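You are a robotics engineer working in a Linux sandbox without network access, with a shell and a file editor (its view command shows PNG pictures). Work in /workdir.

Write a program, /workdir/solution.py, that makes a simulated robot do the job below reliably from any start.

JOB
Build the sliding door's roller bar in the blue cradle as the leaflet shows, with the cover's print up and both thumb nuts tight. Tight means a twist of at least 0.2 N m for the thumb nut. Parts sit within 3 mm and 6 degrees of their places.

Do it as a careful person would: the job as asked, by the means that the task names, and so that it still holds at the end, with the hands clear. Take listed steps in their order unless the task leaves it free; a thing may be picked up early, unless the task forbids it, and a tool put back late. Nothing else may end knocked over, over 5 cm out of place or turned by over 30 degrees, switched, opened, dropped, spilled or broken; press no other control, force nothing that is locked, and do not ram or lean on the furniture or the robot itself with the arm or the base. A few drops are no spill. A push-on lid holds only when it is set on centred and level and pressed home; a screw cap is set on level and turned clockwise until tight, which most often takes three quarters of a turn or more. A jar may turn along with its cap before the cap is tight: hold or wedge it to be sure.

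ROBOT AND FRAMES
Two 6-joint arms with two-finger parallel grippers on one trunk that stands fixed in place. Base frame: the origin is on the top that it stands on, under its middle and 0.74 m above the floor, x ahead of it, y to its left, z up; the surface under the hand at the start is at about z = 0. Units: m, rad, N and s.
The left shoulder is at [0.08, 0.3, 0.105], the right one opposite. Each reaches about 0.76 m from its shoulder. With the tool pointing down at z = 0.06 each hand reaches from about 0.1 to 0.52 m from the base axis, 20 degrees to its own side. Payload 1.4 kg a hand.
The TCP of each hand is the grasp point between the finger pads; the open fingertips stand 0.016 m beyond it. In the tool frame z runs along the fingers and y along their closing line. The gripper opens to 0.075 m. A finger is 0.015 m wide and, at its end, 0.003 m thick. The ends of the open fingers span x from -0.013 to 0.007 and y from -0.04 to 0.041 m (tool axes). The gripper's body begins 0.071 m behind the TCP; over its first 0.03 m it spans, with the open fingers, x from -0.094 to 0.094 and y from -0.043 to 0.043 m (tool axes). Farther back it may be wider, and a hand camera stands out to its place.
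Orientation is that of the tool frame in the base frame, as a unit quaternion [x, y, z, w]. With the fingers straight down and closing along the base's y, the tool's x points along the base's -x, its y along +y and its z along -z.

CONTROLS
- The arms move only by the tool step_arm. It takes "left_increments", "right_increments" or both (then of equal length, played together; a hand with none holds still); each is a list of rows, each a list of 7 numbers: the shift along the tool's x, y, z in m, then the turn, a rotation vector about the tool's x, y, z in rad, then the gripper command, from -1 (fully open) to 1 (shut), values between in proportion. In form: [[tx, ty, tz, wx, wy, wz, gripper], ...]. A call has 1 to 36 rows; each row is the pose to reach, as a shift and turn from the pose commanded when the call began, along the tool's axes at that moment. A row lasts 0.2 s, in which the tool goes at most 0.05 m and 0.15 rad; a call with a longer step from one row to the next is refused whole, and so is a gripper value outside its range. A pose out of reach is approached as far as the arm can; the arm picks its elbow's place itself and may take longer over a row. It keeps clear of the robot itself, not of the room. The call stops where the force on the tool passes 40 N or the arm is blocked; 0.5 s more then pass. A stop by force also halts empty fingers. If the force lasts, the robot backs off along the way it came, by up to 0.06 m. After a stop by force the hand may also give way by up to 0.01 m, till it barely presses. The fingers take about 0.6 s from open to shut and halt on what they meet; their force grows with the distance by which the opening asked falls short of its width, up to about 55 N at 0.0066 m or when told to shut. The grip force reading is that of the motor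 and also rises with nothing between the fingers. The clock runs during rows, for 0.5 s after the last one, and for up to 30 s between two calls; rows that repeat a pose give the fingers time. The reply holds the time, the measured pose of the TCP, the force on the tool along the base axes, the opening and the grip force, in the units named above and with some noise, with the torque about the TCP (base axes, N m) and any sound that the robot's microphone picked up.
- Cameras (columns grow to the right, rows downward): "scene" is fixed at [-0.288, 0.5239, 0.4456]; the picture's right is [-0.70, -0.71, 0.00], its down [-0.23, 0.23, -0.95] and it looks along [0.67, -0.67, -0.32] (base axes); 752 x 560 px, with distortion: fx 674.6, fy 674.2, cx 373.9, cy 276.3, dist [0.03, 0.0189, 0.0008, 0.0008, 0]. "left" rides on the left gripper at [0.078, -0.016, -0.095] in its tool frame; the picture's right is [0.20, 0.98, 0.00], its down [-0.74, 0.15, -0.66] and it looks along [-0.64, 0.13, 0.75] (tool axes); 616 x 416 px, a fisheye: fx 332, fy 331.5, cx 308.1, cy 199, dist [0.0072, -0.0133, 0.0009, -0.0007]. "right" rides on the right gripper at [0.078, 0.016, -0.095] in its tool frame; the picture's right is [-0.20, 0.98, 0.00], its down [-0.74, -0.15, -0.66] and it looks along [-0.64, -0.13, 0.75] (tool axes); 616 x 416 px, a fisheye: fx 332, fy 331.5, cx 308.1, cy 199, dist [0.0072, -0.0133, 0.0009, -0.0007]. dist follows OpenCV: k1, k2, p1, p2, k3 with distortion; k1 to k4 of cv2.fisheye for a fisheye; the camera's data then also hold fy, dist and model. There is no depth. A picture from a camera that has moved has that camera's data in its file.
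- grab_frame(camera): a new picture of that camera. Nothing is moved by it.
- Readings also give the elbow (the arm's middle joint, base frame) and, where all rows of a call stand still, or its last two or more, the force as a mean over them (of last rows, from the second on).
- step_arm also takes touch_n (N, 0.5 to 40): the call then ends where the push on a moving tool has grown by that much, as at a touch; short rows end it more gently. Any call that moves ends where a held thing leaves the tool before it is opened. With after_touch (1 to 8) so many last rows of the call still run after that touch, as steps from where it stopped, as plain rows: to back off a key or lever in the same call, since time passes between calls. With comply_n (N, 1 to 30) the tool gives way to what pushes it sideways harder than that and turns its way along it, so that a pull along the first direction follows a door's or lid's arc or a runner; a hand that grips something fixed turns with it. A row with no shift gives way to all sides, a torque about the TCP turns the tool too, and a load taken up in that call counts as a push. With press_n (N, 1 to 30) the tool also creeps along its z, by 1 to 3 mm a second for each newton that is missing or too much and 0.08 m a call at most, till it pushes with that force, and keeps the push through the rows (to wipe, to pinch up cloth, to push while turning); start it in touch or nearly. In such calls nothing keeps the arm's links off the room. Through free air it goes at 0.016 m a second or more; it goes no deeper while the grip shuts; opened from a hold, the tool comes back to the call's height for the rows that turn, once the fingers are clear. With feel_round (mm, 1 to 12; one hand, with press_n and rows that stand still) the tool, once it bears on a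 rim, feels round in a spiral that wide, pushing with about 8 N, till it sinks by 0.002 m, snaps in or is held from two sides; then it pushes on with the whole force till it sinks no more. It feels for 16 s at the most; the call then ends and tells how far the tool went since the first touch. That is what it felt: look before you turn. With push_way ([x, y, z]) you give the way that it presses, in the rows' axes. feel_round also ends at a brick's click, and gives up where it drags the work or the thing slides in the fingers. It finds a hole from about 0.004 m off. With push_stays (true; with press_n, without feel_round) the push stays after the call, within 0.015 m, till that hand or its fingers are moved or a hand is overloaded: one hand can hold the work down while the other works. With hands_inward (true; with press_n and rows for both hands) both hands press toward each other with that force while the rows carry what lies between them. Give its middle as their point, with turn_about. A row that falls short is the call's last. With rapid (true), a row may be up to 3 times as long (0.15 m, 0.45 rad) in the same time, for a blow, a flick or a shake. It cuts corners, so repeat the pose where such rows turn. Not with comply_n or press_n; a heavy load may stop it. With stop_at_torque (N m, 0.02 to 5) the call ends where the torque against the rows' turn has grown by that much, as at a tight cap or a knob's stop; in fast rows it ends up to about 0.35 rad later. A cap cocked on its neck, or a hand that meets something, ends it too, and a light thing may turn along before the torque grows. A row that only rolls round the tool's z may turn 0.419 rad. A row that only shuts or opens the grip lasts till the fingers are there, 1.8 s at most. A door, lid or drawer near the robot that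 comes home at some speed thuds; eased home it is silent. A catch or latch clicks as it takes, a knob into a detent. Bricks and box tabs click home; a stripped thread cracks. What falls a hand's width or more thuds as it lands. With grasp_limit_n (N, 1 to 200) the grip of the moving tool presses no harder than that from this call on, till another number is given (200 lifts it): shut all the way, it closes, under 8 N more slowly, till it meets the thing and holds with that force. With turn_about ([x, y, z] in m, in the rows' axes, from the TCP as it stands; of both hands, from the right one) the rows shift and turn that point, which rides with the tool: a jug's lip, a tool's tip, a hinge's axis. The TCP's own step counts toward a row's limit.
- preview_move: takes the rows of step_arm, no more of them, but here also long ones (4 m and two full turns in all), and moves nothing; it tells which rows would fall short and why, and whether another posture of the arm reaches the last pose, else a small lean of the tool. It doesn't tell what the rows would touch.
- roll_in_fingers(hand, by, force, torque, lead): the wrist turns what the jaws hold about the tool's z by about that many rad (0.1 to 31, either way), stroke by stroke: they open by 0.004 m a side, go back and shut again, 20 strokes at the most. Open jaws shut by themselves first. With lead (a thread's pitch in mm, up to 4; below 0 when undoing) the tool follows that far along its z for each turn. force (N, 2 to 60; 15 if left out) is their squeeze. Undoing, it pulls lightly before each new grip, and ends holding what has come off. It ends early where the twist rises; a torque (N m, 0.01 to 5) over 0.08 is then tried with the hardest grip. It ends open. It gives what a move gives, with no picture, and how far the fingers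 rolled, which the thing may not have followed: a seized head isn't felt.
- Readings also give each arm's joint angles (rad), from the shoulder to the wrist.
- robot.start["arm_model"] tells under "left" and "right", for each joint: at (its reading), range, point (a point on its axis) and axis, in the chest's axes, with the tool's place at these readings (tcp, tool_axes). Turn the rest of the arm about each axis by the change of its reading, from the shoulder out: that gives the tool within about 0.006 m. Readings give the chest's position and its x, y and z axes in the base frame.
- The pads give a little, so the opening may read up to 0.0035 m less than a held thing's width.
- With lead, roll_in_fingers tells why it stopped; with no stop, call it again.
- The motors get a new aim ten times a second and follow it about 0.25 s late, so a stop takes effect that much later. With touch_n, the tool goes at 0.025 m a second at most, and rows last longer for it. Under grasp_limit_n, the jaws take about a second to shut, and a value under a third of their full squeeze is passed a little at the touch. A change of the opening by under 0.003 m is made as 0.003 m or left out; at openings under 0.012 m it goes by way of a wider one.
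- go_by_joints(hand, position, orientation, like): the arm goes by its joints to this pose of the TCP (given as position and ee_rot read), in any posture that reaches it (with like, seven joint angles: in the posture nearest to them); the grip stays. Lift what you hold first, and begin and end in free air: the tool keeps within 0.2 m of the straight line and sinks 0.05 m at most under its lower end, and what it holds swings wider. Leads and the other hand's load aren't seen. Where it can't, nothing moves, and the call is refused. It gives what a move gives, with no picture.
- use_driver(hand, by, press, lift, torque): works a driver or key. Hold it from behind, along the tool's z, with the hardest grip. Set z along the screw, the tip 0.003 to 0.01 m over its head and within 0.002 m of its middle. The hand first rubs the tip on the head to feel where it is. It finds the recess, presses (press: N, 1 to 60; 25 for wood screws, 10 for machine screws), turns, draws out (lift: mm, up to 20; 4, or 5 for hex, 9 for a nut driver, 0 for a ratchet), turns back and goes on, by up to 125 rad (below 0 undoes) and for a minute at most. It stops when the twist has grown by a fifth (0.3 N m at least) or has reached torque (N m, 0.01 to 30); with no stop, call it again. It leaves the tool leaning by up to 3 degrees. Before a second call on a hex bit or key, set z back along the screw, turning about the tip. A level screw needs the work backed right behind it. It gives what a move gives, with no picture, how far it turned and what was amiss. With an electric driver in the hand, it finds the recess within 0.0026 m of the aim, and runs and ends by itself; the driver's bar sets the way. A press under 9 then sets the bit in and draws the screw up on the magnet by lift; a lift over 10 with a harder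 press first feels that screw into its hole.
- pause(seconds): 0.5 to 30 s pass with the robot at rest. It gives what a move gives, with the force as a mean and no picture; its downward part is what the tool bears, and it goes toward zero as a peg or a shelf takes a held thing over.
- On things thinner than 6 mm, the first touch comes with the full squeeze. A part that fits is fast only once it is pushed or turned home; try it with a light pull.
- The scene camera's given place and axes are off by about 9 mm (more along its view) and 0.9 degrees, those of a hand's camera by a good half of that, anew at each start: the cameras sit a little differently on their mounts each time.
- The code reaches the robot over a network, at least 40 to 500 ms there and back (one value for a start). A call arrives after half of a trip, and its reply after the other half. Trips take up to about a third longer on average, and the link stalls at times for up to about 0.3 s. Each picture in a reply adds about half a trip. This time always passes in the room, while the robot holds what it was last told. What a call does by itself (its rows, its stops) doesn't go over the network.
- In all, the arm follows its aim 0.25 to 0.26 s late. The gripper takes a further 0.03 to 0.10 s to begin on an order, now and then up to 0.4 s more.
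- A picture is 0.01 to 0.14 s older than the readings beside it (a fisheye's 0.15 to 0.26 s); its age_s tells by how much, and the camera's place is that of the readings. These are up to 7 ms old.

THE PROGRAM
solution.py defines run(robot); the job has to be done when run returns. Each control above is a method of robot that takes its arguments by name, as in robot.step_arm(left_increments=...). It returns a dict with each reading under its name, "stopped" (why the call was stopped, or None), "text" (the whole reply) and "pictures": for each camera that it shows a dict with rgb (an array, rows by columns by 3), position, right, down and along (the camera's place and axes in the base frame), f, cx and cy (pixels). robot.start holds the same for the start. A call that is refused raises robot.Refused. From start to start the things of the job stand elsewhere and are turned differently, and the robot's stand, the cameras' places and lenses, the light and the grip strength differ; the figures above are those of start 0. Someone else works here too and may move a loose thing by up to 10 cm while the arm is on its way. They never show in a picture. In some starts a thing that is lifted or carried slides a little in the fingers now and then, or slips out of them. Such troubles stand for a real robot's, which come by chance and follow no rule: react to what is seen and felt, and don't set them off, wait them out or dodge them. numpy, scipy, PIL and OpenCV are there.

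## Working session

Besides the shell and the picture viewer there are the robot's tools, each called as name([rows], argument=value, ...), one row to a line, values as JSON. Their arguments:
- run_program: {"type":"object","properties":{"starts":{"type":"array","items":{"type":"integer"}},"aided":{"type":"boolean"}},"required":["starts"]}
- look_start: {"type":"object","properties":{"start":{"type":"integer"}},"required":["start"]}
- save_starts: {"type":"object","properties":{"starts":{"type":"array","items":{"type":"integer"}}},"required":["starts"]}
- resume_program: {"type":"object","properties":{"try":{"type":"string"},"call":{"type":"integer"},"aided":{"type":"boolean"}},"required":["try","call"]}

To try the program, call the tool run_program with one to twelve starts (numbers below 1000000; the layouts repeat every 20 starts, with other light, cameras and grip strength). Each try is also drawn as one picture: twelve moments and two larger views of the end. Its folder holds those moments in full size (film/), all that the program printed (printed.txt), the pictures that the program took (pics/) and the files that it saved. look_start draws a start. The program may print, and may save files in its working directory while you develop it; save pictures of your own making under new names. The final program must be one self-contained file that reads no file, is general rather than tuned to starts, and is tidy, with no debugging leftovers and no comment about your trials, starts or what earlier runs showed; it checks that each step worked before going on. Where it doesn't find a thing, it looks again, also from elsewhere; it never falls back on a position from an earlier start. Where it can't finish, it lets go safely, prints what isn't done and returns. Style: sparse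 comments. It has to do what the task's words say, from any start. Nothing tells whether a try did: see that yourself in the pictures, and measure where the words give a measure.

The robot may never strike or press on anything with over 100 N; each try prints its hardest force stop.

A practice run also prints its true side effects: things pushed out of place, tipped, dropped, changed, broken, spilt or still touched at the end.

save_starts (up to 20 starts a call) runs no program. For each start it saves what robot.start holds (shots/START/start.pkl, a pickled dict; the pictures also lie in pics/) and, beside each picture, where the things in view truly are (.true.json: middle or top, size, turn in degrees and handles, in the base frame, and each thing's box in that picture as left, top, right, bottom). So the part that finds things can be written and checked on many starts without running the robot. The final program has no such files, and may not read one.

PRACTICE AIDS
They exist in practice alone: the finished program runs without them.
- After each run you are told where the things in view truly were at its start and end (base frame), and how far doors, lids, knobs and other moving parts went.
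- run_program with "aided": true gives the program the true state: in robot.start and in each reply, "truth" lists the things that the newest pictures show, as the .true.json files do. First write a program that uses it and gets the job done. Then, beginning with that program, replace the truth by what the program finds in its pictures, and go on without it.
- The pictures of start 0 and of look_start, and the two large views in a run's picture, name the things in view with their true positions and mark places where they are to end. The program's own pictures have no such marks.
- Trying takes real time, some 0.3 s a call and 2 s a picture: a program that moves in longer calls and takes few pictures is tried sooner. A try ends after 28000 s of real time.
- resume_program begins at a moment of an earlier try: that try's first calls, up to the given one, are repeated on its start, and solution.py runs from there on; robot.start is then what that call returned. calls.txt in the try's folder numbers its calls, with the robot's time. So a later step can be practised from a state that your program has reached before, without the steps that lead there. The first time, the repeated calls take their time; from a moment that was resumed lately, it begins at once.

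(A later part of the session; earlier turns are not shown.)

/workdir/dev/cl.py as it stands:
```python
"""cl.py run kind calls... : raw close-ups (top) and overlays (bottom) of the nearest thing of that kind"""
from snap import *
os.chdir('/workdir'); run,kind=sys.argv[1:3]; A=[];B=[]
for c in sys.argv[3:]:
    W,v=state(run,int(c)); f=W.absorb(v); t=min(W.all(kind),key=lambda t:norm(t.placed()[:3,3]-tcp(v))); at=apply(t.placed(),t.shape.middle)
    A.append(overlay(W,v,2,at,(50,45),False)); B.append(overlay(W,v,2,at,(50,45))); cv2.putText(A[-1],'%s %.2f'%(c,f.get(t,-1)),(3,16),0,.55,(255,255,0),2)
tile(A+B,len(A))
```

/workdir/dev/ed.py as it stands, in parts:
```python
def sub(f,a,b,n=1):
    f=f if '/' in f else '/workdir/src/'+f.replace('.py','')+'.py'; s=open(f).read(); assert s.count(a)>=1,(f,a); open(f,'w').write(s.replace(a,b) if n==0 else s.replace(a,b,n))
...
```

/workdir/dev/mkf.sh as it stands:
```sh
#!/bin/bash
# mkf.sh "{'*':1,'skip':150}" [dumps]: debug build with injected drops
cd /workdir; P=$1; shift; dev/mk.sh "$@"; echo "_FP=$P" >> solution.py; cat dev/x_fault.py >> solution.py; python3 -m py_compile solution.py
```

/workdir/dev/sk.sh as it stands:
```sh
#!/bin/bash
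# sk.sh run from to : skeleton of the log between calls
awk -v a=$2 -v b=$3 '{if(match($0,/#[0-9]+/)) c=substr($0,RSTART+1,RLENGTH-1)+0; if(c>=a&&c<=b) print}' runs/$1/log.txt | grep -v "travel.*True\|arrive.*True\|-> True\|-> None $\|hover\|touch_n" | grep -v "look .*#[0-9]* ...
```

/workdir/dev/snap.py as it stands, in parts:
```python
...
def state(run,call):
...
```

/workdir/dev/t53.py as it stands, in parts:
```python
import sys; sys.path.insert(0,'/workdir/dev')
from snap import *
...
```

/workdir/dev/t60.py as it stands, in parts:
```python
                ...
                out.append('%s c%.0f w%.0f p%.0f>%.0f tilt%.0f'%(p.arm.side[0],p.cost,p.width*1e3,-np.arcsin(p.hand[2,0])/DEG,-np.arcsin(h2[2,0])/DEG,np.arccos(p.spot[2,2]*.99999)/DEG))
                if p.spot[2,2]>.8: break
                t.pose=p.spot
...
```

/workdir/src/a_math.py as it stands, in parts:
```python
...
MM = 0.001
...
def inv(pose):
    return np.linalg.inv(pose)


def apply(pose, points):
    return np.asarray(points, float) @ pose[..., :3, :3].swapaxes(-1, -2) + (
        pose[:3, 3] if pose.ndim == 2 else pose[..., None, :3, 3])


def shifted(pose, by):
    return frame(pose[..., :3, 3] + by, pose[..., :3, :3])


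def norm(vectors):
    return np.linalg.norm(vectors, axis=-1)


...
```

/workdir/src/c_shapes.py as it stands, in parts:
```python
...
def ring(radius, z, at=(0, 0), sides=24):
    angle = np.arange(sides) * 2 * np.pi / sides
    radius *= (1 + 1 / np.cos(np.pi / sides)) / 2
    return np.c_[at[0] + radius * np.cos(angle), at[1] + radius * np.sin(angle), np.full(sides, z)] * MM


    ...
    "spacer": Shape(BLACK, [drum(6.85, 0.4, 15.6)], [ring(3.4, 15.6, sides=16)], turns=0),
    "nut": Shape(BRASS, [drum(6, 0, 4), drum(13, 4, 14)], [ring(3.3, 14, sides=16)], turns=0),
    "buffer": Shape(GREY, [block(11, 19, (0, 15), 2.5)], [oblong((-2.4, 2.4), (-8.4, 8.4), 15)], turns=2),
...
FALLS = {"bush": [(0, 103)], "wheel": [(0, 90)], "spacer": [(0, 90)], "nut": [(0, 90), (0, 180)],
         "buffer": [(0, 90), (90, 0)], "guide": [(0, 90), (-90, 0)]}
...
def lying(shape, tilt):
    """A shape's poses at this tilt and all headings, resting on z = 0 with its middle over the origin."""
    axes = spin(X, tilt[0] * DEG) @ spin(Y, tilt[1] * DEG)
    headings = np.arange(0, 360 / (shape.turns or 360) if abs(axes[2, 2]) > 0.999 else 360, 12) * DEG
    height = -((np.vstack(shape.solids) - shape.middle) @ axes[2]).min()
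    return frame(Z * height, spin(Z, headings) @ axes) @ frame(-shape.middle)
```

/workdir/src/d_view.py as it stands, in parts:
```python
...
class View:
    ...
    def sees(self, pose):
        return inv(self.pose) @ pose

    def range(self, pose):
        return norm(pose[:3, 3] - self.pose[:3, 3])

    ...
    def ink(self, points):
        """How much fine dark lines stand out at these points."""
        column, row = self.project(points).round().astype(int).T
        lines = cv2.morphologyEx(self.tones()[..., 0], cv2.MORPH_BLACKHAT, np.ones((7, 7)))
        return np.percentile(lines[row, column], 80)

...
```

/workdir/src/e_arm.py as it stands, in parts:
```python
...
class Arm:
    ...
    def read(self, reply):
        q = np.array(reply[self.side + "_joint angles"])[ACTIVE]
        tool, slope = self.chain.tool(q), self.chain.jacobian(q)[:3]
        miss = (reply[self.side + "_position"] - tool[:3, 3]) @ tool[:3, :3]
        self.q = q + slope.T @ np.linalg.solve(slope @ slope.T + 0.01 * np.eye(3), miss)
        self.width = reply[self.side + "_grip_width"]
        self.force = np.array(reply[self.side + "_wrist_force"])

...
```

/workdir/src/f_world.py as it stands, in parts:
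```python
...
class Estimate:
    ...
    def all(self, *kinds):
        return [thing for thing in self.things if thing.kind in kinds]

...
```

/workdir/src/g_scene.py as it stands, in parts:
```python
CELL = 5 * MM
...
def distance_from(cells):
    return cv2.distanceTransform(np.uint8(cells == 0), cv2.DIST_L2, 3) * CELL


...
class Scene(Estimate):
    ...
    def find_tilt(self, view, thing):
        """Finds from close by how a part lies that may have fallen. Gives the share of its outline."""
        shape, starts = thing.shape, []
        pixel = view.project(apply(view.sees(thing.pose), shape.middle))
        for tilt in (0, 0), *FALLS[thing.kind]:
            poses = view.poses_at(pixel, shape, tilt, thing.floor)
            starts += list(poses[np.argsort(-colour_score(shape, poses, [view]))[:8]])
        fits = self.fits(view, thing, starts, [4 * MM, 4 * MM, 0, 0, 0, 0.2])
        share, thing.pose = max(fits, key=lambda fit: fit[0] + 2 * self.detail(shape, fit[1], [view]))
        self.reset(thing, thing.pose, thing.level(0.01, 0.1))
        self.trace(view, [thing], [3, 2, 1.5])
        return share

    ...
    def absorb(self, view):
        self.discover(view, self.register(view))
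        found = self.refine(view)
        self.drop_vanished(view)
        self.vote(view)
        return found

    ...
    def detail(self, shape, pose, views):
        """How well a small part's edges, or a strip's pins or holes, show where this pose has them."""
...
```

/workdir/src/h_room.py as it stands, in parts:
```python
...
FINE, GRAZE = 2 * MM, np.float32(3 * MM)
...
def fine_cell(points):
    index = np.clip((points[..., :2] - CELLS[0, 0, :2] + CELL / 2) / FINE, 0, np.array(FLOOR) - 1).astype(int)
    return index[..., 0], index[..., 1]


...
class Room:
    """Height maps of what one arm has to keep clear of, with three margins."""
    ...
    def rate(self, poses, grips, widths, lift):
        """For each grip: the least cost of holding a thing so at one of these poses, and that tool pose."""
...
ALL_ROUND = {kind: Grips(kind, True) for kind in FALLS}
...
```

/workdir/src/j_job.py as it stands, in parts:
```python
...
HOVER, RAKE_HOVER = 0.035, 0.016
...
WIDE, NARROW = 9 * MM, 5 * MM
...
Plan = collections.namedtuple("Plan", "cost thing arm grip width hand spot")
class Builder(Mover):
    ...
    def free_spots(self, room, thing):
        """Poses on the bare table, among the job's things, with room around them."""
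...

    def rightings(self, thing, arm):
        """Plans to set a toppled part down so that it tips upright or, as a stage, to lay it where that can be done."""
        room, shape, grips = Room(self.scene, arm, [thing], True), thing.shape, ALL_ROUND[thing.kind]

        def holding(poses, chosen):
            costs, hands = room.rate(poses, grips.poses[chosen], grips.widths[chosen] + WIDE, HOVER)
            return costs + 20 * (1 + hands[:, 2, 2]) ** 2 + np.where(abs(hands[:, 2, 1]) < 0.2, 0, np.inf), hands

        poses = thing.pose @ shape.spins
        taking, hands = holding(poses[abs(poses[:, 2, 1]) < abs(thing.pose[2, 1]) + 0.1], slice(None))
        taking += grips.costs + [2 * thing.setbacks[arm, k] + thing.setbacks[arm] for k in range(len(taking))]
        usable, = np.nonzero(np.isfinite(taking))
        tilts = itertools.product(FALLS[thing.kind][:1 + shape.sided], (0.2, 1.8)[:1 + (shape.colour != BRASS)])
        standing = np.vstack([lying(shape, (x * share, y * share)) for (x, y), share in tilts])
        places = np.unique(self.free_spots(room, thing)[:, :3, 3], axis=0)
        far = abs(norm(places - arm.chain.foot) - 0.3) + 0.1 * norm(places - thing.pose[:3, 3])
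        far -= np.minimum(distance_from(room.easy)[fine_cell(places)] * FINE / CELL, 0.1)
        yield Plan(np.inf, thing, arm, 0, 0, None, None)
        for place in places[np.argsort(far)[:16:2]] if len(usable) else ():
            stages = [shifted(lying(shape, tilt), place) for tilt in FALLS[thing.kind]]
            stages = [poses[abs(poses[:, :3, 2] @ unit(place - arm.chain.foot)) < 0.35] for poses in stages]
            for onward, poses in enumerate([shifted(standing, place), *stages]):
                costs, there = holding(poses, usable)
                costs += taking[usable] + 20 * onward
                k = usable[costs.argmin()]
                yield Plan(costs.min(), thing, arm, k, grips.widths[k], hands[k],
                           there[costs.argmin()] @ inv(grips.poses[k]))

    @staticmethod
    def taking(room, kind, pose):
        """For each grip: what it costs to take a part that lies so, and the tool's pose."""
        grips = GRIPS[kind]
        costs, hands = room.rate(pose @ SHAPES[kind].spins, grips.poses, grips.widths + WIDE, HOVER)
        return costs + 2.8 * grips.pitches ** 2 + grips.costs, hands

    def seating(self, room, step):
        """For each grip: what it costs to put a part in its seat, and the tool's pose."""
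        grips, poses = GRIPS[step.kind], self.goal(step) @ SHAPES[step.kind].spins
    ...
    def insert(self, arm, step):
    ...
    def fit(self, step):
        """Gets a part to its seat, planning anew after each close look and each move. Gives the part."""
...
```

```bash
cd /workdir && cat dev/ed.py && cat > /tmp/e.py <<'EOF'
import sys; sys.path.insert(0,'/workdir/dev')
import re
f='/workdir/src/j_job.py'; s=open(f).read()
a=s.index('    def rightings('); b=s.index('    @staticmethod\n    def taking')
s=s[:a]+'''    def rightings(self, thing, arm):
        """Plans to set a toppled part down so that it tips upright, or first to lay it where that can be done."""
        room, shape, grips = Room(self.scene, arm, [thing], True), thing.shape, ALL_ROUND[thing.kind]

        def holding(poses):
            costs, hands = room.rate(poses, grips.poses, grips.widths + WIDE, HOVER)
            costs += grips.costs + 20 * (1 + hands[:, 2, 2]) ** 2
            return np.where(abs(hands[:, 2, 1]) < 0.2, costs, np.inf), hands

        def taking(pose):
            poses = pose @ shape.spins
            return holding(poses[abs(poses[:, 2, 1]) < abs(pose[2, 1]) + 0.1])

        first, hands = taking(thing.pose)
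        first += [2 * thing.setbacks[arm, k] + thing.setbacks[arm] for k in range(len(first))]
        ends = (0.2,) if thing.kind in ("bush", "nut") else (0.2, 1.8)
        falls = FALLS[thing.kind]
        tipping = np.vstack([lying(shape, (x * end, y * end)) for x, y in falls if y < 180 for end in ends])
        stages = np.vstack([lying(shape, tilt)[::2] for tilt in falls])
        places = np.unique(self.free_spots(room, thing)[:, :3, 3], axis=0)
        cramped = abs(norm(places - arm.chain.foot) - 0.3) + 0.1 * norm(places - thing.pose[:3, 3])
        cramped -= np.minimum(distance_from(room.easy)[fine_cell(places)] * FINE / CELL, 0.1)
        yield Plan(np.inf, thing, arm, 0, 0, None, None)
        for place in places[np.argsort(cramped)[:16:3]] if np.isfinite(first.min()) else ():
            last, there = holding(shifted(tipping, place))
            ways = [(costs + min((costs + last).min(), 60), at) for costs, at in map(taking, shifted(stages, place))]
            for costs, there in (last, there), *ways:
                k = (first + costs).argmin()
                yield Plan(first[k] + costs[k], thing, arm, k, grips.widths[k], hands[k], there[k] @ inv(grips.poses[k]))

'''+s[b:]
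open(f,'w').write(s)
EOF
python3 /tmp/e.py; sed -i 's/if p.spot\[2,2\]>.8: break/if p.spot[2,2]>.8 or -.99<p.spot[2,2]<-.8: break/' dev/t60.py; cd dev && OMP_NUM_THREADS=1 timeout 550 python3 t60.py runs/040_start214/dump_203_fit.pkl 0 3
```

```text
def sub(f,a,b,n=1):
    f=f if '/' in f else '/workdir/src/'+f.replace('.py','')+'.py'; s=open(f).read(); assert s.count(a)>=1,(f,a); open(f,'w').write(s.replace(a,b) if n==0 else s.replace(a,b,n))
def between(f,a,b,new):
    f=f if '/' in f else '/workdir/src/'+f.replace('.py','')+'.py'; s=open(f).read(); i=s.index(a); j=s.index(b,i+1) if b else len(s); open(f,'w').write(s[:i]+new+s[j:])
bush (0, 103) [221. -69.] d0.28 l c5 w14 p12>12 tilt103 | l c4 w14 p-38>44 tilt21 5.3s
bush (0, 103) [157. 100.] d0.22 l c5 w14 p-7>-7 tilt103 | l c4 w14 p-43>39 tilt21 5.0s
bush (0, 103) [ 77. -82.] d0.22 INF 0.1s
wheel (0, 90) [  70. -127.] d0.17 r c3 w36 p-35>37 tilt18 3.5s
wheel (0, 90) [ 247. -180.] d0.22 r c3 w36 p35>-37 tilt162 3.5s
wheel (0, 90) [254. 179.] d0.23 l c3 w36 p-35>37 tilt18 3.5s
spacer (0, 90) [ 233. -150.] d0.23 r c4 w14 p10>10 tilt90 | l c3 w14 p35>-37 tilt162 7.2s
spacer (0, 90) [217. 152.] d0.22 l c4 w14 p10>10 tilt90 | l c3 w14 p35>-37 tilt162 6.8s
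spacer (0, 90) [ 231. -295.] d0.17 r c4 w14 p-0>-0 tilt90 | l c3 w14 p35>-37 tilt162 5.0s
nut (0, 90) [257. 226.] d0.21 l c4 w26 p5>5 tilt90 | l c3 w26 p-35>37 tilt18 4.7s
nut (0, 90) [ 251. -157.] d0.24 r c3 w26 p-30>42 tilt18 3.2s
nut (0, 90) [  79. -144.] d0.16 r c4 w26 p-5>-5 tilt90 | r c3 w26 p-35>37 tilt18 6.2s
nut (0, 180) [ 200. -275.] d0.14 l c9 w26 p45>-45 tilt90 | l c3 w26 p-30>42 tilt18 6.1s
nut (0, 180) [250. -50.] d0.31 l c9 w26 p45>-45 tilt90 | l c3 w26 p-30>42 tilt18 6.2s
nut (0, 180) [ 225. -275.] d0.17 l c9 w26 p45>-45 tilt90 | l c3 w26 p-30>42 tilt18 6.2s
buffer (0, 90) [ 243. -277.] d0.18 r c4 w38 p-0>-0 tilt90 | r c3 w38 p35>-37 tilt162 16.7s
buffer (0, 90) [252. -68.] d0.30 l c3 w38 p30>-42 tilt162 10.9s
buffer (0, 90) [ 96. -31.] d0.27 r c4 w38 p5>5 tilt90 | r c3 w38 p35>-37 tilt162 22.4s
buffer (90, 0) [ 81. -96.] d0.20 r c3 w22 p35>-37 tilt18 11.2s
buffer (90, 0) [ 102. -132.] d0.17 r c4 w22 p-0>0 tilt90 | l c3 w22 p35>-73 tilt18 16.3s
buffer (90, 0) [193.  99.] d0.24 r c3 w22 p-30>42 tilt162 11.4s
guide (0, 90) [ 201. -262.] d0.15 r c7 w44 p-35>37 tilt162 10.3s
guide (0, 90) [  68. -141.] d0.16 r c10 w44 p-35>37 tilt18 20.7s
guide (0, 90) [  64. -147.] d0.15 l c7 w44 p40>-32 tilt18 20.4s
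guide (-90, 0) [194. 204.] d0.16 l c3 w32 p-30>42 tilt18 20.4s
guide (-90, 0) [144.  55.] d0.26 l c3 w32 p35>-37 tilt162 21.3s
guide (-90, 0) [ 246. -269.] d0.19 r c3 w32 p-35>37 tilt162 20.8s
```

```bash
cd /workdir && python3 - <<'EOF'
import sys; sys.path.insert(0,'dev')
from ed import *
sub('j_job','[:16:3]]','[:12:4]]')
sub('j_job','ways = [(costs + min((costs + last).min(), 60), at) for costs, at in map(taking, shifted(stages, place))]','ways = [(cost + 2 + min((cost + last).min(), 60), at) for cost, at in map(taking, shifted(stages, place))]')
EOF
N=60 W=150 dev/sk.sh 040_start214 403 440; cd dev; OMP_NUM_THREADS=1 python3 cl.py runs/040_start214 nut 405 407 417 419 421
```

```text
 refind cover[328 -44 44] arr -> 1 
 released [ 0.9 -0. -0.1 0.1 0. -0.3] True
 -> cover[328 -44 44] 
[969 #403] fit nut@[-75 12]
 look R #405 new ['nut[ 364 -347 0]']
 plan nut@[-75 12] -> (4.67 nut[ 364 -347 0] R 6 T[ 363 -346 21] None) pitch 10 lean 0 width 26
 plan nut@[-75 12] -> (3.1 nut[ 364 -347 0] R 6 T[ 363 -347 21] None) pitch 10 lean 0 width 26
 [984 #408] grasp (3.1 nut[ 364 -347 0] R 6 T[ 363 -347 21] None)
 -> nut(held) width 25.3
 [993 #412] insert R nut@[-75 12]
 #413 step_arm {} F [-0.8, -0.3, -0.6] T 0.0 w 0.0 | stopped in row 13 (right hand): the held thing left the tool; the commanded pose is now the measu
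 look R #416 new ['nut[ 438 -269 0]']
 dropped
 -> False 
 plan nut@[-75 12] -> (5.08 nut[ 438 -269 0] R 6 T[ 438 -267 21] None) pitch 10 lean 0 width 26
 plan nut@[-75 12] -> (5.64 nut[ 439 -267 0] R 7 T[ 437 -267 22] None) pitch 18 lean 0 width 26
 plan nut@[-75 12] -> (2.54 nut[ 438 -268 0] R 6 T[ 437 -268 21] None) pitch 10 lean 0 width 26
 [1017 #421] grasp (2.54 nut[ 438 -268 0] R 6 T[ 437 -268 21] None)
 -> nut(held) width 25.3
 [1027 #425] insert R nut@[-75 12]
 down [-1.4 0.4 -2. -0.3 0. -0. ]
 released [-0.4 0.1 -3.5 -0.3 -0. -0. ] False
 -> False 
 plan nut@[-75 12] -> (2.36 nut[339 31 51] L 6 T[338 32 72] None) pitch 10 lean 0 width 26Traceback (most recent call last):
  File "/workdir/dev/cl.py", line 5, in <module>
    W,v=state(run,int(c)); f=W.absorb(v); t=min(W.all(kind),key=lambda t:norm(t.placed()[:3,3]-tcp(v))); at=apply(t.placed(),t.shape.middle)
        ~~~~~^^^^^^^^^^^^
  File "/workdir/dev/snap.py", line 16, in state
    S,L=snaps(run); c,side,k,b=[s for s in S if s[0]==call][-1]; d=pickle.loads(b)
                               ~~~~~~~~~~~~~~~~~~~~~~~~~~~~^^^^
IndexError: list index out of range
```

```bash
cd /workdir/dev; OMP_NUM_THREADS=1 python3 cl.py runs/040_start214 nut 405 408 416 419 421 2>&1 | tail -3
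```

```text
(no output)
```

View /tmp/m.png

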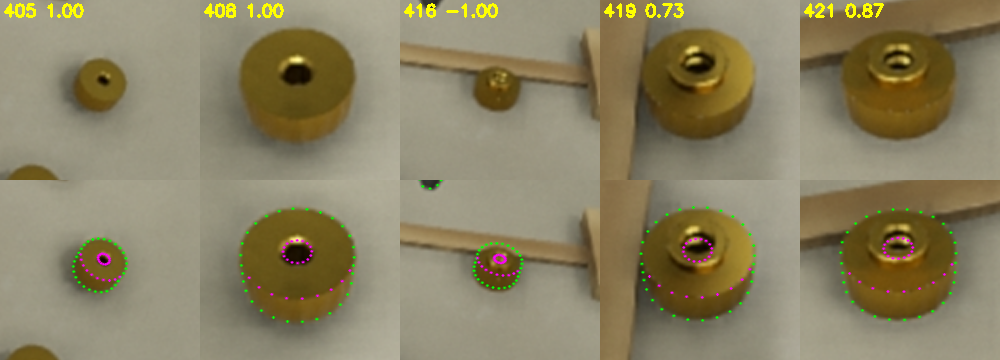

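```bash
cd /workdir; sed -n 1,90p src/c_shapes.py; sed -n 195,321p src/f_world.py
```

```text
# ---------------------------------------------------------------- shapes (sizes in mm)

TABLE, BRASS, ORANGE, RED, BLACK, GREY, BLUE, OTHER, HIDDEN = range(9)


def box(x, y, z):
    return grid(x, y, z) * MM


def ring(radius, z, at=(0, 0), sides=24):
    angle = np.arange(sides) * 2 * np.pi / sides
    radius *= (1 + 1 / np.cos(np.pi / sides)) / 2
    return np.c_[at[0] + radius * np.cos(angle), at[1] + radius * np.sin(angle), np.full(sides, z)] * MM


def drum(radius, low, high):
    return np.vstack([ring(radius, low), ring(radius, high)])


def pin(radius, top, at):
    return np.vstack([ring(r, z, at, 12) for r, z in ((radius, 4), (radius, top - 1.2), (radius - 1, top))])


def block(x, y, z, corner):
    return np.vstack([box((corner - x, x - corner), (-y, y), z), box((-x, x), (corner - y, y - corner), z)])


def oblong(x, y, z):
    return box(x, y, [z])[[0, 1, 3, 2]]


class Shape:
    """Convex solids and flat marks, with points strung along the edges and spread over the top.

    It looks the same at so many turns about its z axis; 0 if it is round.
    """

    def __init__(self, colour, solids, marks=(), step=3, turns=1):
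        self.colour, self.turns, self.sided = colour, turns, turns > 0
        self.spins = flat(0, 0, 0, np.arange(0, 360, 360 / (turns or 24)) * DEG)
        edges, planes = [], []
        for k, corners in enumerate(solids):
            hull = ConvexHull(corners)
            faces = hull.equations
            planes.append(faces[np.unique(faces.round(5) + 0.0, axis=0, return_index=True)[1]])
            for i, m in grid(range(len(faces)), range(3)):
                one, two = faces[i, :3], faces[hull.neighbors[i, m], :3]
                if hull.neighbors[i, m] > i and one @ two < 0.99999:
                    edges.append((*corners[np.delete(hull.simplices[i], m)], one, two, one @ two < 0.8, k))
        for mark in marks:
            edges += [(a, b, Z, Z, True, -1) for a, b in zip(mark, np.roll(mark, 1, 0))]
        rows = []
        for a, b, *rest in edges:
            count = max(1, round(norm(b - a) / (step * MM)))
            rows += [(a + (b - a) * (i + 0.5) / count, unit(b - a), *rest) for i in range(count)]
        self.points, self.along, self.one, self.two, self.sharp, self.solid = map(np.array, zip(*rows))
        self.solids, self.planes = solids, np.vstack(planes)
        self.cuts = np.cumsum([0] + [len(p) for p in planes[:-1]])
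        low, high = np.vstack(solids).min(0), np.vstack(solids).max(0)
        self.middle, self.size = (low + high) / 2, high - low
        self.radius = norm(self.size) / 2
        top = grid(*[np.arange(a + MM / 2, b, 1.5 * MM) for a, b in zip(low[:2], high[:2])], [-0.1])
        top[:, 2] = 10 - 10.1 * self.entry(10 * Z, top)
        self.top = top[np.isfinite(top[:, 2])]
        face = self.top[np.random.default_rng(0).permutation(len(self.top))[:160]]
        for mark in marks:
            outline = (mark[:, :2] / MM).astype(np.float32)
            face = face[[cv2.pointPolygonTest(outline, tuple(p[:2] / MM), True) < -0.5 for p in face]]
        self.face = face

    def entry(self, eye, points, grow=0.0):
        """Share of the way from the eye to each point at which a solid is entered; inf for a miss."""
        gap = grow - self.planes[:, :3] @ eye - self.planes[:, 3]
        rate = (points - eye) @ self.planes[:, :3].T + 1e-15
        way = gap / rate
        into = np.maximum.reduceat(np.where(rate < 0, way, 0), self.cuts, 1)
        out = np.minimum.reduceat(np.where(rate < 0, np.inf, way), self.cuts, 1)
        return np.where(into < out, into, np.inf).min(1)

    def edges(self, eye):
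        """Edge points that the eye sees, and which of them lie on the outline."""
        sight = unit(eye - self.points)
        one, two = (sight * self.one).sum(1), (sight * self.two).sum(1)
        rim = (one > 0) != (two > 0)
        index = np.nonzero(rim | (self.sharp & (one > 0.15) & (two > 0.15)))[0]
        entry = self.entry(eye, self.points[index], -0.15 * MM)
        return index[entry >= 1], (rim[index] & np.isinf(entry))[entry >= 1]

    def centre_on(self, view, pairs):
        def measure(_):
            for (_, blob), pixel, slope in zip(pairs, *self.spots(view, [thing for thing, _ in pairs])):
                weight = (1.0 + 0.06 * blob.area ** 0.5) ** -2
                yield slope, weight * np.eye(2), weight * (pixel - blob.middle)

        self.update(measure, range(2))
        list(self.sights(view, []))

    def blockers(self, view):
        things = [t for t in self.things if t.holder in (None, view.arm)]
        return view.gripper() + [(t.shape, pose) for t, (pose, _) in zip(things, self.sights(view, things))]

    @staticmethod
    def in_sight(view, shape, pose, points, blockers):
        """Which of a shape's points are in the picture and not behind something else."""
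        seen = apply(pose, points)
        pixels = view.project(seen)
        clear = (pixels > 4).all(1) & (pixels < view.corner - 4).all(1)
        for other, place in blockers:
            middle = apply(place, other.middle)
            near = clear & (norm(np.cross(unit(seen), middle)) < other.radius + 2 * MM)
            if near.any() and not (other is shape and np.allclose(place, pose, atol=1e-4)):
                back = inv(place)
                targets = apply(back, seen[near])
                within = other.entry(back[:3, 3], targets, 0.7 * MM)
                clear[near] = (within > 1 - 1.5 * MM / norm(seen[near]))
        return clear

    def visible_edges(self, view, shape, pose, blockers):
        index, outline = shape.edges(inv(pose)[:3, 3])
        clear = self.in_sight(view, shape, pose, shape.points[index], blockers)
        clear &= norm(np.cross(unit(apply(pose, shape.points[index])), shape.along[index] @ pose[:3, :3].T)) > 0.3
        return index[clear], outline[clear]

    @staticmethod
    def match(view, image, shape, pose, index, reach):
        """For edge points: the miss in pixels, its slope, the contrast, and the sign of an outward miss."""
        pixels, slope = view.slope(pose, shape.points[index])
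        normals = unit((slope[..., :3] @ shape.along[index][..., None])[..., 0])[:, ::-1] * [1, -1]
        miss, contrast = view.find_edges(image, pixels, normals, reach)
        slope = (normals[..., None] * slope).sum(1)
        return -miss, slope, contrast, normals, np.sign((slope[:, :3] * (shape.one + shape.two)[index]).sum(1))

    def trace(self, view, things, reaches):
        """Fits the things' edges to the picture. Gives for each the share of its outline that was found."""
        image, edges, found = view.rgb.astype(np.float32), {}, {}

        def measure(reach):
            if reach in (reaches[0], reaches[-2]):
                blockers = self.blockers(view)
                for thing, (pose, _) in zip(things, self.sights(view, things)):
                    edges[thing] = self.visible_edges(view, thing.shape, pose, blockers)
            for thing, (pose, chain) in zip(things, self.sights(view, things)):
                index, outline = edges[thing]
                if reach > 2 or thing.kind == "finger":
                    index, outline = index[outline], outline[outline]
                if outline.sum() < 8:
                    continue
                miss, slope, contrast, normals, outward = self.match(view, image, thing.shape, pose, index, reach)
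                hits = (abs(miss) < 1) & (contrast > 2)
                found[thing], slot = hits[outline].mean(), hits[thing.shape.solid[index] < 0]
                if thing.kind in ("buffer", "guide") and len(slot) > 8:
                    found[thing] = 0.6 * found[thing] + 0.4 * slot.mean()
                if thing.kind in ("plate", "cover") and norm(pose[:3, 3]) < 0.22:
                    across = hits[abs(thing.shape.along[index, 0]) < 0.7]
                    found[thing] = found[thing] ** 0.5 * min((across.sum() + 4) / (len(across) + 5) + 0.25, 1)
                weight = np.clip((contrast - 1.5) / 5, 0, 1) / (1 + (miss / (0.3 * reach)) ** 2) ** 2 / 0.5 ** 2
                if reach <= 2 and found[thing] < 0.4:
                    continue
                # All edges of a thing share a small shift and a swelling.
                slope = np.c_[slope, normals, outward * outline]
                full = slope.T @ (np.c_[slope, miss] * weight[:, None])
                full[6:, 6:9] += np.diag(np.array([0.2, 0.2, 0.3]) ** -2)
                full = full[:6] - full[:6, 6:9] @ np.linalg.solve(full[6:, 6:9], full[6:])
                yield chain, full[:, :6], full[:, 9]

        self.update(measure, reaches)
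        list(self.sights(view, []))
        return found

    @staticmethod
    def likeliest(view, thing, poses):
        """Of these poses of a held thing, the few at which its colour shows best."""
        points = np.vstack([thing.shape.points[::3], thing.shape.face])
        colours = view.colour_at(apply(inv(view.arm.mount()) @ poses, points))
        return poses[np.argsort((colours == TABLE).sum(1) - (colours == thing.shape.colour).sum(1))[:12]]

    def fits(self, view, thing, starts, spread, reaches=(14, 9, 5, 3, 2, 1.5)):
        """Fits a thing alone from each of these poses, changing nothing. Gives (share of its outline, pose) pairs."""
        trial, before, fits = copy.copy(self), thing.pose, []
        for thing.pose in starts:
            trial.cov = np.zeros_like(self.cov)
            trial.loosen(thing, spread)
            fits.append((trial.trace(view, [thing], reaches).get(thing, 0), thing.pose))
        thing.pose = before
        return fits

    def refind(self, view, thing, poses, spread):
        """Fits a thing afresh from each of these poses and keeps the best. Gives the share of its outline."""
        before = thing.pose

        def best_of(starts, *reaches):
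            return max(self.fits(view, thing, starts, spread, *reaches),
                       key=lambda fit: fit[0] - norm(offset(inv(before) @ fit[1]).reshape(2, 3)) @ (4, 0.4))

        share, thing.pose = best_of(poses)
        if thing.kind in LONG:
            share, thing.pose = best_of([thing.pose @ flat(x, 0, 0) for x in np.arange(-12, 13, 1.5) * MM], [2, 2, 1.5])
        if share < SEEN:
            thing.pose = before
            return share
        self.loosen(thing, spread)
        return self.trace(view, [thing], [3, 2, 1.5]).get(thing, 0)

    def refind_long(self, view, thing):
        ways = grid([0], np.arange(-12, 13, 4) * MM, (0, -4 * MM, 4 * MM), (0, -0.1, 0.1), [0], [0])
        return self.refind(view, thing, [thing.pose @ nudge(way) for way in ways], [3 * MM] * 3 + [0.08, 0.02, 0.02])

    def fit_mount(self, views):
        """Finds the camera's place on the hand from the fingers, which stay dark in all pictures."""
        view = copy.copy(views[0])
        lightest = np.max([v.rgb.mean(2) for v in views], 0)
        dark = np.percentile(lightest[view.hidden()], 15)
        view.rgb = np.dstack([3 * np.clip(lightest, dark + 20, dark + 80)] * 3)
        fingers = [Thing("finger", frame(Y * side * view.width / 2), FINGERS[side], view.arm) for side in FINGERS]
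        return self.trace(view, fingers, [30, 30, 24, 18, 12, 8, 5, 3, 2, 1.5])
```

```bash
cd /workdir; grep -n "def ink" -A10 src/d_view.py; cat > dev/t61.py <<'EOF'
"""nut: tilt scores and texture of the top"""
from snap import *
import re
os.chdir('/workdir')
R=np.vstack([ring(r,14) for r in (5.5,6.5,7.5)])
for run in sorted(glob.glob('runs/040_*'))+sorted(glob.glob('runs/034_*'))[:5]:
    L=[(int(m[1]),np.array(m[3].split(),float)*MM) for m in re.finditer(r'#(\d+)\] grasp \(\S+ (nut)\[([^\]]*)\]',open(run+'/log.txt').read())]
    if '214' in run: L.append((419,L[1][1]))
    for c,p in L:
        if p[2]>.002: continue
        W,v=state(run,c); W.absorb(v); t=min(W.all('nut'),key=lambda t:norm(t.pose[:3,3]-p)); t.floor=0.; p=t.pose.copy()
        S={}; f=W.fits
        def g(*a):
            r=f(*a)
            for s,P in r: k=round(P[2,2]); S[k]=max(S.get(k,(0,)),(round(s+2*W.detail(t.shape,P,[v]),2),round(s,2)))
            return r
        W.fits=g; ink=v.ink(apply(v.sees(p),R)); s=W.find_tilt(v,t)
        print(run[5:],c,'ink %.3f'%ink,[(k,*map(float,S[k])) for k in sorted(S)])
EOF
cd dev; OMP_NUM_THREADS=1 python3 t61.py
```

```text
106:    def ink(self, points):
107-        """How much fine dark lines stand out at these points."""
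108-        column, row = self.project(points).round().astype(int).T
109-        lines = cv2.morphologyEx(self.tones()[..., 0], cv2.MORPH_BLACKHAT, np.ones((7, 7)))
110-        return np.percentile(lines[row, column], 80)
111-
112-    def hidden(self):
113-        return cv2.dilate(sum(self.silhouette(*part) for part in self.gripper()), np.ones((5, 5))) > 0
114-
115-    def ground_tones(self):
116-        pixels = grid(np.arange(4, self.corner[0], 8), np.arange(4, self.corner[1], 8))
040_start203 378 ink 0.023 [(-1, 1.51, 0.67), (0, 1.06, 0.58), (1, 2.05, 0.97)]
040_start203 495 ink 0.041 [(-1, 1.54, 0.8), (0, 1.12, 0.56), (1, 2.06, 1.0)]
040_start206 396 ink 0.031 [(-1, 1.58, 0.8), (0, 1.02, 0.53), (1, 2.0, 1.0)]
040_start206 516 ink 0.018 [(-1, 1.21, 0.6), (0, 1.12, 0.57), (1, 1.98, 0.93)]
040_start208 372 ink 0.024 [(-1, 1.58, 0.77), (0, 1.26, 0.63), (1, 2.04, 1.0)]
040_start208 472 ink 0.017 [(-1, 1.31, 0.67), (0, 1.06, 0.57), (1, 1.96, 0.97)]
040_start209 366 ink 0.023 [(-1, 1.54, 0.8), (0, 1.07, 0.58), (1, 2.0, 1.0)]
040_start209 476 ink 0.047 [(-1, 1.55, 0.8), (0, 0.82, 0.4), (1, 2.03, 1.0)]
040_start210 396 ink 0.046 [(-1, 1.52, 0.77), (0, 1.19, 0.63), (1, 1.96, 1.0)]
040_start210 513 ink 0.015 [(-1, 1.48, 0.8), (0, 0.59, 0.26), (1, 2.05, 0.97)]
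040_start213 367 ink 0.040 [(-1, 1.44, 0.8), (0, 1.08, 0.53), (1, 2.02, 1.0)]
040_start213 478 ink 0.024 [(-1, 1.76, 0.97), (0, 1.04, 0.54), (1, 2.03, 1.0)]
040_start214 408 ink 0.015 [(-1, 1.17, 0.57), (0, 1.0, 0.55), (1, 2.03, 1.0)]
040_start214 421 ink 0.085 [(-1, 1.98, 1.0), (0, 1.08, 0.53), (1, 1.95, 0.87)]
040_start214 954 ink 0.025 [(-1, 1.14, 0.5), (0, 1.06, 0.57), (1, 2.07, 1.0)]
040_start214 1001 ink 0.017 [(-1, 1.74, 0.97), (0, 0.94, 0.47), (1, 2.04, 1.0)]
040_start214 1056 ink 0.029 [(-1, 1.67, 0.9), (0, 0.92, 0.43), (1, 1.97, 0.93)]
040_start214 1069 ink 0.016 [(-1, 1.5, 0.8), (0, 0.94, 0.5), (1, 1.94, 0.97)]
040_start214 419 ink 0.141 [(-1, 1.77, 0.93), (0, 1.0, 0.5), (1, 1.62, 0.77)]
040_start215 375 ink 0.058 [(-1, 1.58, 0.87), (0, 1.21, 0.68), (1, 1.89, 0.97)]
040_start215 486 ink 0.024 [(-1, 1.21, 0.67), (0, 1.34, 0.7), (1, 1.88, 0.97)]
040_start216 376 ink 0.023 [(-1, 1.73, 0.93), (0, 1.27, 0.69), (1, 2.19, 1.0)]
040_start216 489 ink 0.014 [(-1, 1.56, 0.77), (0, 1.35, 0.69), (1, 2.13, 1.0)]
040_start217 351 ink 0.019 [(-1, 1.16, 0.6), (0, 1.05, 0.6), (1, 2.04, 0.97)]
040_start217 486 ink 0.001 [(-1, 0.7, 0.37), (0, 1.15, 0.57), (1, 2.26, 1.0)]
034_start160 358 ink 0.028 [(-1, 1.71, 0.87), (0, 1.16, 0.56), (1, 1.98, 0.93)]
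034_start160 478 ink 0.015 [(-1, 1.25, 0.6), (0, 1.21, 0.61), (1, 1.99, 0.97)]
034_start161 480 ink 0.040 [(-1, 1.59, 0.83), (0, 0.89, 0.46), (1, 1.99, 0.97)]
034_start161 580 ink 0.031 [(-1, 1.68, 0.87), (0, 1.27, 0.62), (1, 1.97, 1.0)]
034_start163 717 ink 0.021 [(-1, 1.33, 0.67), (0, 1.05, 0.53), (1, 1.94, 0.97)]
034_start163 826 ink 0.024 [(-1, 1.57, 0.83), (0, 1.12, 0.53), (1, 1.94, 0.97)]
034_start164 408 ink 0.027 [(-1, 1.53, 0.8), (0, 1.04, 0.55), (1, 1.97, 1.0)]
034_start164 526 ink 0.016 [(-1, 0.9, 0.42), (0, 0.9, 0.5), (1, 2.16, 0.94)]
034_start164 546 ink 0.036 [(-1, 1.6, 0.8), (0, 1.04, 0.5), (1, 1.98, 0.97)]
034_start166 413 ink 0.040 [(-1, 1.61, 0.83), (0, 1.15, 0.54), (1, 2.13, 0.97)]
034_start166 525 ink 0.022 [(-1, 1.61, 0.8), (0, 1.35, 0.69), (1, 2.24, 0.97)]
```

```bash
cd /workdir; python3 - <<'EOF'
import sys; sys.path.insert(0,'dev')
from ed import *
sub('c_shapes','''            edges += [(a, b, Z, Z, True, -1) for a, b in zip(mark, np.roll(mark, 1, 0))]''','''            out = Z if mark[0, 2] > MM else -Z
            edges += [(a, b, out, out, True, -1) for a, b in zip(mark, np.roll(mark, 1, 0))]''')
sub('c_shapes','[ring(3.3, 14, sides=16)]','[ring(3.3, z, sides=16) for z in (0, 14)]')
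EOF
cd dev; OMP_NUM_THREADS=1 python3 t61.py | awk '{print $1,$2,$6,$12}' | tr -d ',' | awk '{printf "%s#%s %.2f; ", substr($1,10),$2,$4-$3}'
```

```text
203#378 0.57; 203#495 0.54; 206#396 0.43; 206#516 0.74; 208#372 0.48; 208#472 0.68; 209#366 0.47; 209#476 0.41; 210#396 0.45; 210#513 0.50; 213#367 0.61; 213#478 0.31; 214#408 0.87; 214#421 -0.11; 214#954 0.93; 214#1001 0.39; 214#1056 0.34; 214#1069 0.51; 214#419 -0.23; 215#375 0.34; 215#486 0.62; 216#376 0.62; 216#489 0.67; 217#351 0.90; 217#486 1.44; 160#358 0.32; 160#478 0.74; 161#480 0.40; 161#580 0.29; 163#717 0.58; 163#826 0.52; 164#408 0.48; 164#526 1.29; 164#546 0.41; 166#413 0.53; 166#525 0.68; 
```

```bash
cd /workdir; python3 - <<'EOF'
import sys; sys.path.insert(0,'dev')
from ed import *
sub('g_scene','''        share, thing.pose = max(fits, key=lambda fit: fit[0] + 2 * self.detail(shape, fit[1], [view]))''','''        share, thing.pose = max(fits, key=lambda f: f[0] + 2 * self.detail(shape, f[1], [view]) - 0.04 * f[1][2, 2])''')
EOF
dev/mkf.sh "{'*':1,'plate':0,'cover':0,'skip':260}"
```

```text
(no output)
```

run_program(starts=[220,222,225,228,230], aided=true)

```text
start 220: the program ran to its end; ended at 1588 s after 683 calls; force stops 0; side effects: none; picture: runs/041_start220/film.png
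truly, at the start (base frame, m): axle plate middle [0.462, 0.161, 0.025], turned 23.0 degrees; flanged bush middle [0.508, -0.205, 0.008], turned 106.0 degrees; grooved wheel middle [0.365, -0.543, 0.006], turned -167.0 degrees; flanged bush middle [0.191, -0.089, 0.008], turned -120.0 degrees; grooved wheel middle [0.301, -0.465, 0.006], turned 160.0 degrees; flanged bush middle [0.491, -0.152, 0.008], turned -21.0 degrees; grooved wheel middle [0.244, -0.164, 0.006], turned -9.0 degrees; flanged bush middle [0.158, -0.021, 0.008], turned -129.0 degrees; spacer sleeve middle [0.285, 0.104, 0.008], turned 63.0 degrees; end buffer middle [0.217, 0.191, 0.008], turned 30.0 degrees; spacer sleeve middle [0.266, 0.022, 0.008], turned 147.0 degrees; end buffer middle [0.398, 0.21, 0.008], turned -3.0 degrees; track guide middle [0.243, -0.622, 0.008], turned 15.0 degrees; cover plate middle [0.476, -0.42, 0.016], turned -81.0 degrees; thumb nut middle [0.435, -0.199, 0.007], turned 170.0 degrees; thumb nut middle [0.279, -0.521, 0.007], turned 91.0 degrees
truly, at the end (base frame, m): axle plate middle [0.329, -0.2, 0.042], turned -90.0 degrees; grooved wheel middle [0.319, -0.155, 0.036], turned -91.0 degrees; flanged bush middle [0.277, -0.062, 0.008], turned -21.0 degrees; grooved wheel middle [0.319, -0.245, 0.036], turned -10.0 degrees; grooved wheel middle [0.319, -0.096, 0.036], turned -13.0 degrees; grooved wheel middle [0.13, -0.414, 0.006], turned 29.0 degrees; spacer sleeve middle [0.3, -0.194, 0.016], turned 134.0 degrees; end buffer middle [0.329, -0.058, 0.036], turned -90.0 degrees; end buffer middle [0.329, -0.343, 0.036], turned -89.0 degrees; track guide middle [0.32, -0.2, 0.036], turned -90.0 degrees; cover plate middle [0.329, -0.201, 0.046], turned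 -90.0 degrees; thumb nut middle [0.341, -0.125, 0.061], turned -173.0 degrees; thumb nut middle [0.417, -0.574, 0.007], turned 60.0 degrees; plate rest middle [0.476, -0.42, 0.007], turned -81.0 degrees; plate rest middle [0.464, 0.027, 0.007], turned -94.0 degrees
failed bush@[105 -10]
failed wheel@[105 -10]
failed spacer@[75 12]
failed nut@[75 12]
The roller bar is built and both nuts are tight.
calls 683 pics 196 sim 1588 cpu 141

start 222: the program ran to its end; ended at 2064 s after 744 calls; force stops 0; side effects: none; picture: runs/041_start222/film.png
truly, at the start (base frame, m): axle plate middle [0.334, 0.41, 0.018], turned 45.0 degrees; flanged bush middle [0.602, 0.297, 0.008], turned 13.0 degrees; grooved wheel middle [0.384, -0.418, 0.006], turned -29.0 degrees; flanged bush middle [0.073, 0.455, 0.008], turned -72.0 degrees; grooved wheel middle [0.402, -0.253, 0.006], turned -40.0 degrees; flanged bush middle [0.429, 0.08, 0.008], turned 8.0 degrees; grooved wheel middle [0.229, -0.049, 0.006], turned -75.0 degrees; flanged bush middle [0.486, 0.093, 0.008], turned -50.0 degrees; grooved wheel middle [0.172, -0.326, 0.006], turned 76.0 degrees; spacer sleeve middle [0.066, 0.122, 0.008], turned 34.0 degrees; end buffer middle [0.079, 0.056, 0.008], turned -135.0 degrees; end buffer middle [0.298, 0.442, 0.008], turned -135.0 degrees; track guide middle [0.379, -0.172, 0.008], turned 13.0 degrees; cover plate middle [0.485, -0.15, 0.016], turned -87.0 degrees; thumb nut middle [0.212, 0.079, 0.007], turned -22.0 degrees; thumb nut middle [0.307, -0.291, 0.007], turned 13.0 degrees
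truly, at the end (base frame, m): axle plate middle [0.329, 0.05, 0.042], turned -90.0 degrees; grooved wheel middle [0.319, 0.155, 0.036], turned 30.0 degrees; grooved wheel middle [0.319, -0.056, 0.036], turned 2.0 degrees; grooved wheel middle [0.319, 0.005, 0.036], turned -148.0 degrees; grooved wheel middle [0.32, 0.094, 0.036], turned -60.0 degrees; end buffer middle [0.329, 0.191, 0.036], turned 89.0 degrees; spacer sleeve middle [0.217, 0.054, 0.007], turned 147.0 degrees; end buffer middle [0.329, -0.093, 0.036], turned -90.0 degrees; track guide middle [0.32, 0.05, 0.036], turned -90.0 degrees; cover plate middle [0.329, 0.05, 0.046], turned -90.0 degrees; thumb nut middle [0.342, -0.025, 0.061], turned 145.0 degrees; thumb nut middle [0.341, 0.125, 0.061], turned 11.0 degrees; plate rest middle [0.484, -0.15, 0.007], turned -87.0 degrees; plate rest middle [0.454, 0.241, 0.007], turned -91.0 degrees; leaflet middle [0.658, 0.046, 0.133], turned -91.0 degrees
failed spacer@[75 12]
The roller bar is built and both nuts are tight.
calls 744 pics 190 sim 2064 cpu 153

start 225: the program ran to its end; ended at 2382 s after 874 calls; force stops 0; side effects: none; picture: runs/041_start225/film.png
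truly, at the start (base frame, m): axle plate middle [0.412, 0.184, 0.022], turned 145.0 degrees; flanged bush middle [0.451, -0.049, 0.008], turned 9.0 degrees; grooved wheel middle [0.3, -0.354, 0.006], turned -118.0 degrees; flanged bush middle [0.191, -0.03, 0.008], turned 165.0 degrees; grooved wheel middle [0.15, -0.107, 0.006], turned 79.0 degrees; flanged bush middle [0.392, 0.395, 0.008], turned 166.0 degrees; grooved wheel middle [0.241, -0.206, 0.006], turned -94.0 degrees; flanged bush middle [0.142, 0.184, 0.008], turned 122.0 degrees; grooved wheel middle [0.265, -0.434, 0.006], turned -158.0 degrees; spacer sleeve middle [0.204, 0.058, 0.008], turned 120.0 degrees; end buffer middle [0.095, 0.134, 0.008], turned -91.0 degrees; spacer sleeve middle [0.166, 0.34, 0.008], turned -40.0 degrees; end buffer middle [0.215, 0.151, 0.008], turned 159.0 degrees; track guide middle [0.251, -0.092, 0.008], turned 149.0 degrees; cover plate middle [0.48, -0.232, 0.016], turned -102.0 degrees; thumb nut middle [0.392, -0.256, 0.007], turned 34.0 degrees
truly, at the end (base frame, m): axle plate middle [0.33, -0.05, 0.042], turned -90.0 degrees; grooved wheel middle [0.462, -0.165, 0.006], turned -52.0 degrees; grooved wheel middle [0.233, 0.019, 0.006], turned 42.0 degrees; grooved wheel middle [0.319, -0.095, 0.036], turned -119.0 degrees; flanged bush middle [0.196, 0.076, 0.008], turned -124.0 degrees; grooved wheel middle [0.319, -0.005, 0.036], turned -36.0 degrees; track guide middle [0.32, -0.05, 0.036], turned -90.0 degrees; cover plate middle [0.329, -0.05, 0.046], turned -90.0 degrees; thumb nut middle [0.342, -0.125, 0.061], turned -20.0 degrees; thumb nut middle [0.342, 0.025, 0.061], turned 102.0 degrees; plate rest middle [0.481, -0.232, 0.007], turned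 -102.0 degrees; plate rest middle [0.46, 0.15, 0.007], turned -90.0 degrees; leaflet middle [0.669, -0.05, 0.133], turned -90.0 degrees
failed bush@[ 45 -10]
failed bush@[105 -10]
failed wheel@[-105  -10]
failed wheel@[105 -10]
The roller bar is built and both nuts are tight.
calls 874 pics 260 sim 2381 cpu 208

start 228: the program ran to its end; ended at 1680 s after 702 calls; force stops 0; side effects: rl nut0 on the floor; picture: runs/041_start228/film.png
truly, at the start (base frame, m): axle plate middle [0.256, -0.111, 0.023], turned 102.0 degrees; flanged bush middle [0.352, 0.151, 0.008], turned -47.0 degrees; grooved wheel middle [0.275, -0.479, 0.006], turned 93.0 degrees; flanged bush middle [0.101, 0.025, 0.008], turned -108.0 degrees; grooved wheel middle [0.206, -0.365, 0.006], turned -42.0 degrees; flanged bush middle [0.502, 0.108, 0.008], turned 171.0 degrees; grooved wheel middle [0.233, -0.28, 0.006], turned -169.0 degrees; flanged bush middle [0.124, 0.069, 0.008], turned 149.0 degrees; grooved wheel middle [0.369, -0.681, 0.006], turned 71.0 degrees; spacer sleeve middle [0.115, 0.169, 0.008], turned 171.0 degrees; end buffer middle [0.396, 0.002, 0.008], turned -178.0 degrees; end buffer middle [0.407, 0.191, 0.008], turned 114.0 degrees; track guide middle [0.182, -0.606, 0.008], turned -105.0 degrees; cover plate middle [0.442, -0.329, 0.016], turned -95.0 degrees; thumb nut middle [0.175, -0.42, 0.007], turned 11.0 degrees; thumb nut middle [0.361, -0.614, 0.007], turned 16.0 degrees
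truly, at the end (base frame, m): axle plate middle [0.33, -0.25, 0.042], turned -90.0 degrees; grooved wheel middle [0.319, -0.146, 0.036], turned 171.0 degrees; grooved wheel middle [0.319, -0.205, 0.036], turned 19.0 degrees; flanged bush middle [0.419, 0.028, 0.008], turned 87.0 degrees; grooved wheel middle [0.113, -0.362, 0.017], turned 174.0 degrees; grooved wheel middle [0.321, -0.295, 0.036], turned 121.0 degrees; end buffer middle [0.33, -0.391, 0.036], turned 90.0 degrees; end buffer middle [0.33, -0.108, 0.036], turned 90.0 degrees; track guide middle [0.321, -0.25, 0.036], turned 90.0 degrees; cover plate middle [0.329, -0.251, 0.046], turned -90.0 degrees; thumb nut middle [0.342, -0.175, 0.061], turned 83.0 degrees; plate rest middle [0.462, -0.051, 0.007], turned -91.0 degrees; plate rest middle [0.442, -0.329, 0.007], turned -95.0 degrees; leaflet middle [0.635, -0.155, 0.133], turned -93.0 degrees
failed bush@[105 -10]
failed wheel@[105 -10]
failed nut@[75 12]
The roller bar is built and both nuts are tight.
calls 702 pics 191 sim 1680 cpu 139

start 230: the program ran to its end; ended at 1891 s after 785 calls; force stops 0; side effects: none; picture: runs/041_start230/film.png
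truly, at the start (base frame, m): axle plate middle [0.347, 0.535, 0.029], turned -118.0 degrees; flanged bush middle [0.148, 0.284, 0.008], turned 55.0 degrees; grooved wheel middle [0.141, -0.166, 0.006], turned -39.0 degrees; flanged bush middle [0.163, 0.18, 0.008], turned 4.0 degrees; grooved wheel middle [0.185, -0.298, 0.006], turned -77.0 degrees; grooved wheel middle [0.325, -0.215, 0.006], turned -34.0 degrees; flanged bush middle [0.26, 0.392, 0.008], turned 47.0 degrees; spacer sleeve middle [0.209, 0.153, 0.008], turned -91.0 degrees; end buffer middle [0.253, 0.535, 0.008], turned -104.0 degrees; spacer sleeve middle [0.21, 0.394, 0.008], turned -80.0 degrees; end buffer middle [0.383, 0.597, 0.008], turned -121.0 degrees; track guide middle [0.244, 0.253, 0.008], turned 151.0 degrees; cover plate middle [0.46, -0.081, 0.016], turned -93.0 degrees; thumb nut middle [0.101, 0.013, 0.007], turned -140.0 degrees; thumb nut middle [0.219, 0.073, 0.007], turned -4.0 degrees; plate rest middle [0.451, 0.395, 0.007], turned -89.0 degrees
truly, at the end (base frame, m): axle plate middle [0.33, 0.15, 0.042], turned -90.0 degrees; flanged bush middle [0.319, 0.045, 0.036], turned -48.0 degrees; grooved wheel middle [0.321, 0.255, 0.036], turned -9.0 degrees; grooved wheel middle [0.32, 0.194, 0.036], turned 73.0 degrees; grooved wheel middle [0.32, 0.104, 0.034], turned -3.0 degrees; flanged bush middle [0.318, 0.426, 0.008], turned 55.0 degrees; grooved wheel middle [0.338, 0.028, 0.035], turned -119.0 degrees; end buffer middle [0.397, 0.365, 0.008], turned -149.0 degrees; end buffer middle [0.331, 0.291, 0.036], turned 89.0 degrees; track guide middle [0.321, 0.149, 0.036], turned -90.0 degrees; cover plate middle [0.329, 0.15, 0.046], turned -90.0 degrees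; thumb nut middle [0.342, 0.225, 0.061], turned -65.0 degrees; thumb nut middle [0.341, 0.075, 0.061], turned -152.0 degrees; plate rest middle [0.46, -0.081, 0.007], turned -93.0 degrees; leaflet middle [0.643, 0.217, 0.133], turned -86.0 degrees; plate rest middle [0.455, 0.397, 0.007], turned -89.0 degrees
failed bush@[ 45 -10]
failed wheel@[105 -10]
failed buffer@[142   0]
The roller bar is built and both nuts are tight.
calls 785 pics 190 sim 1890 cpu 145
```

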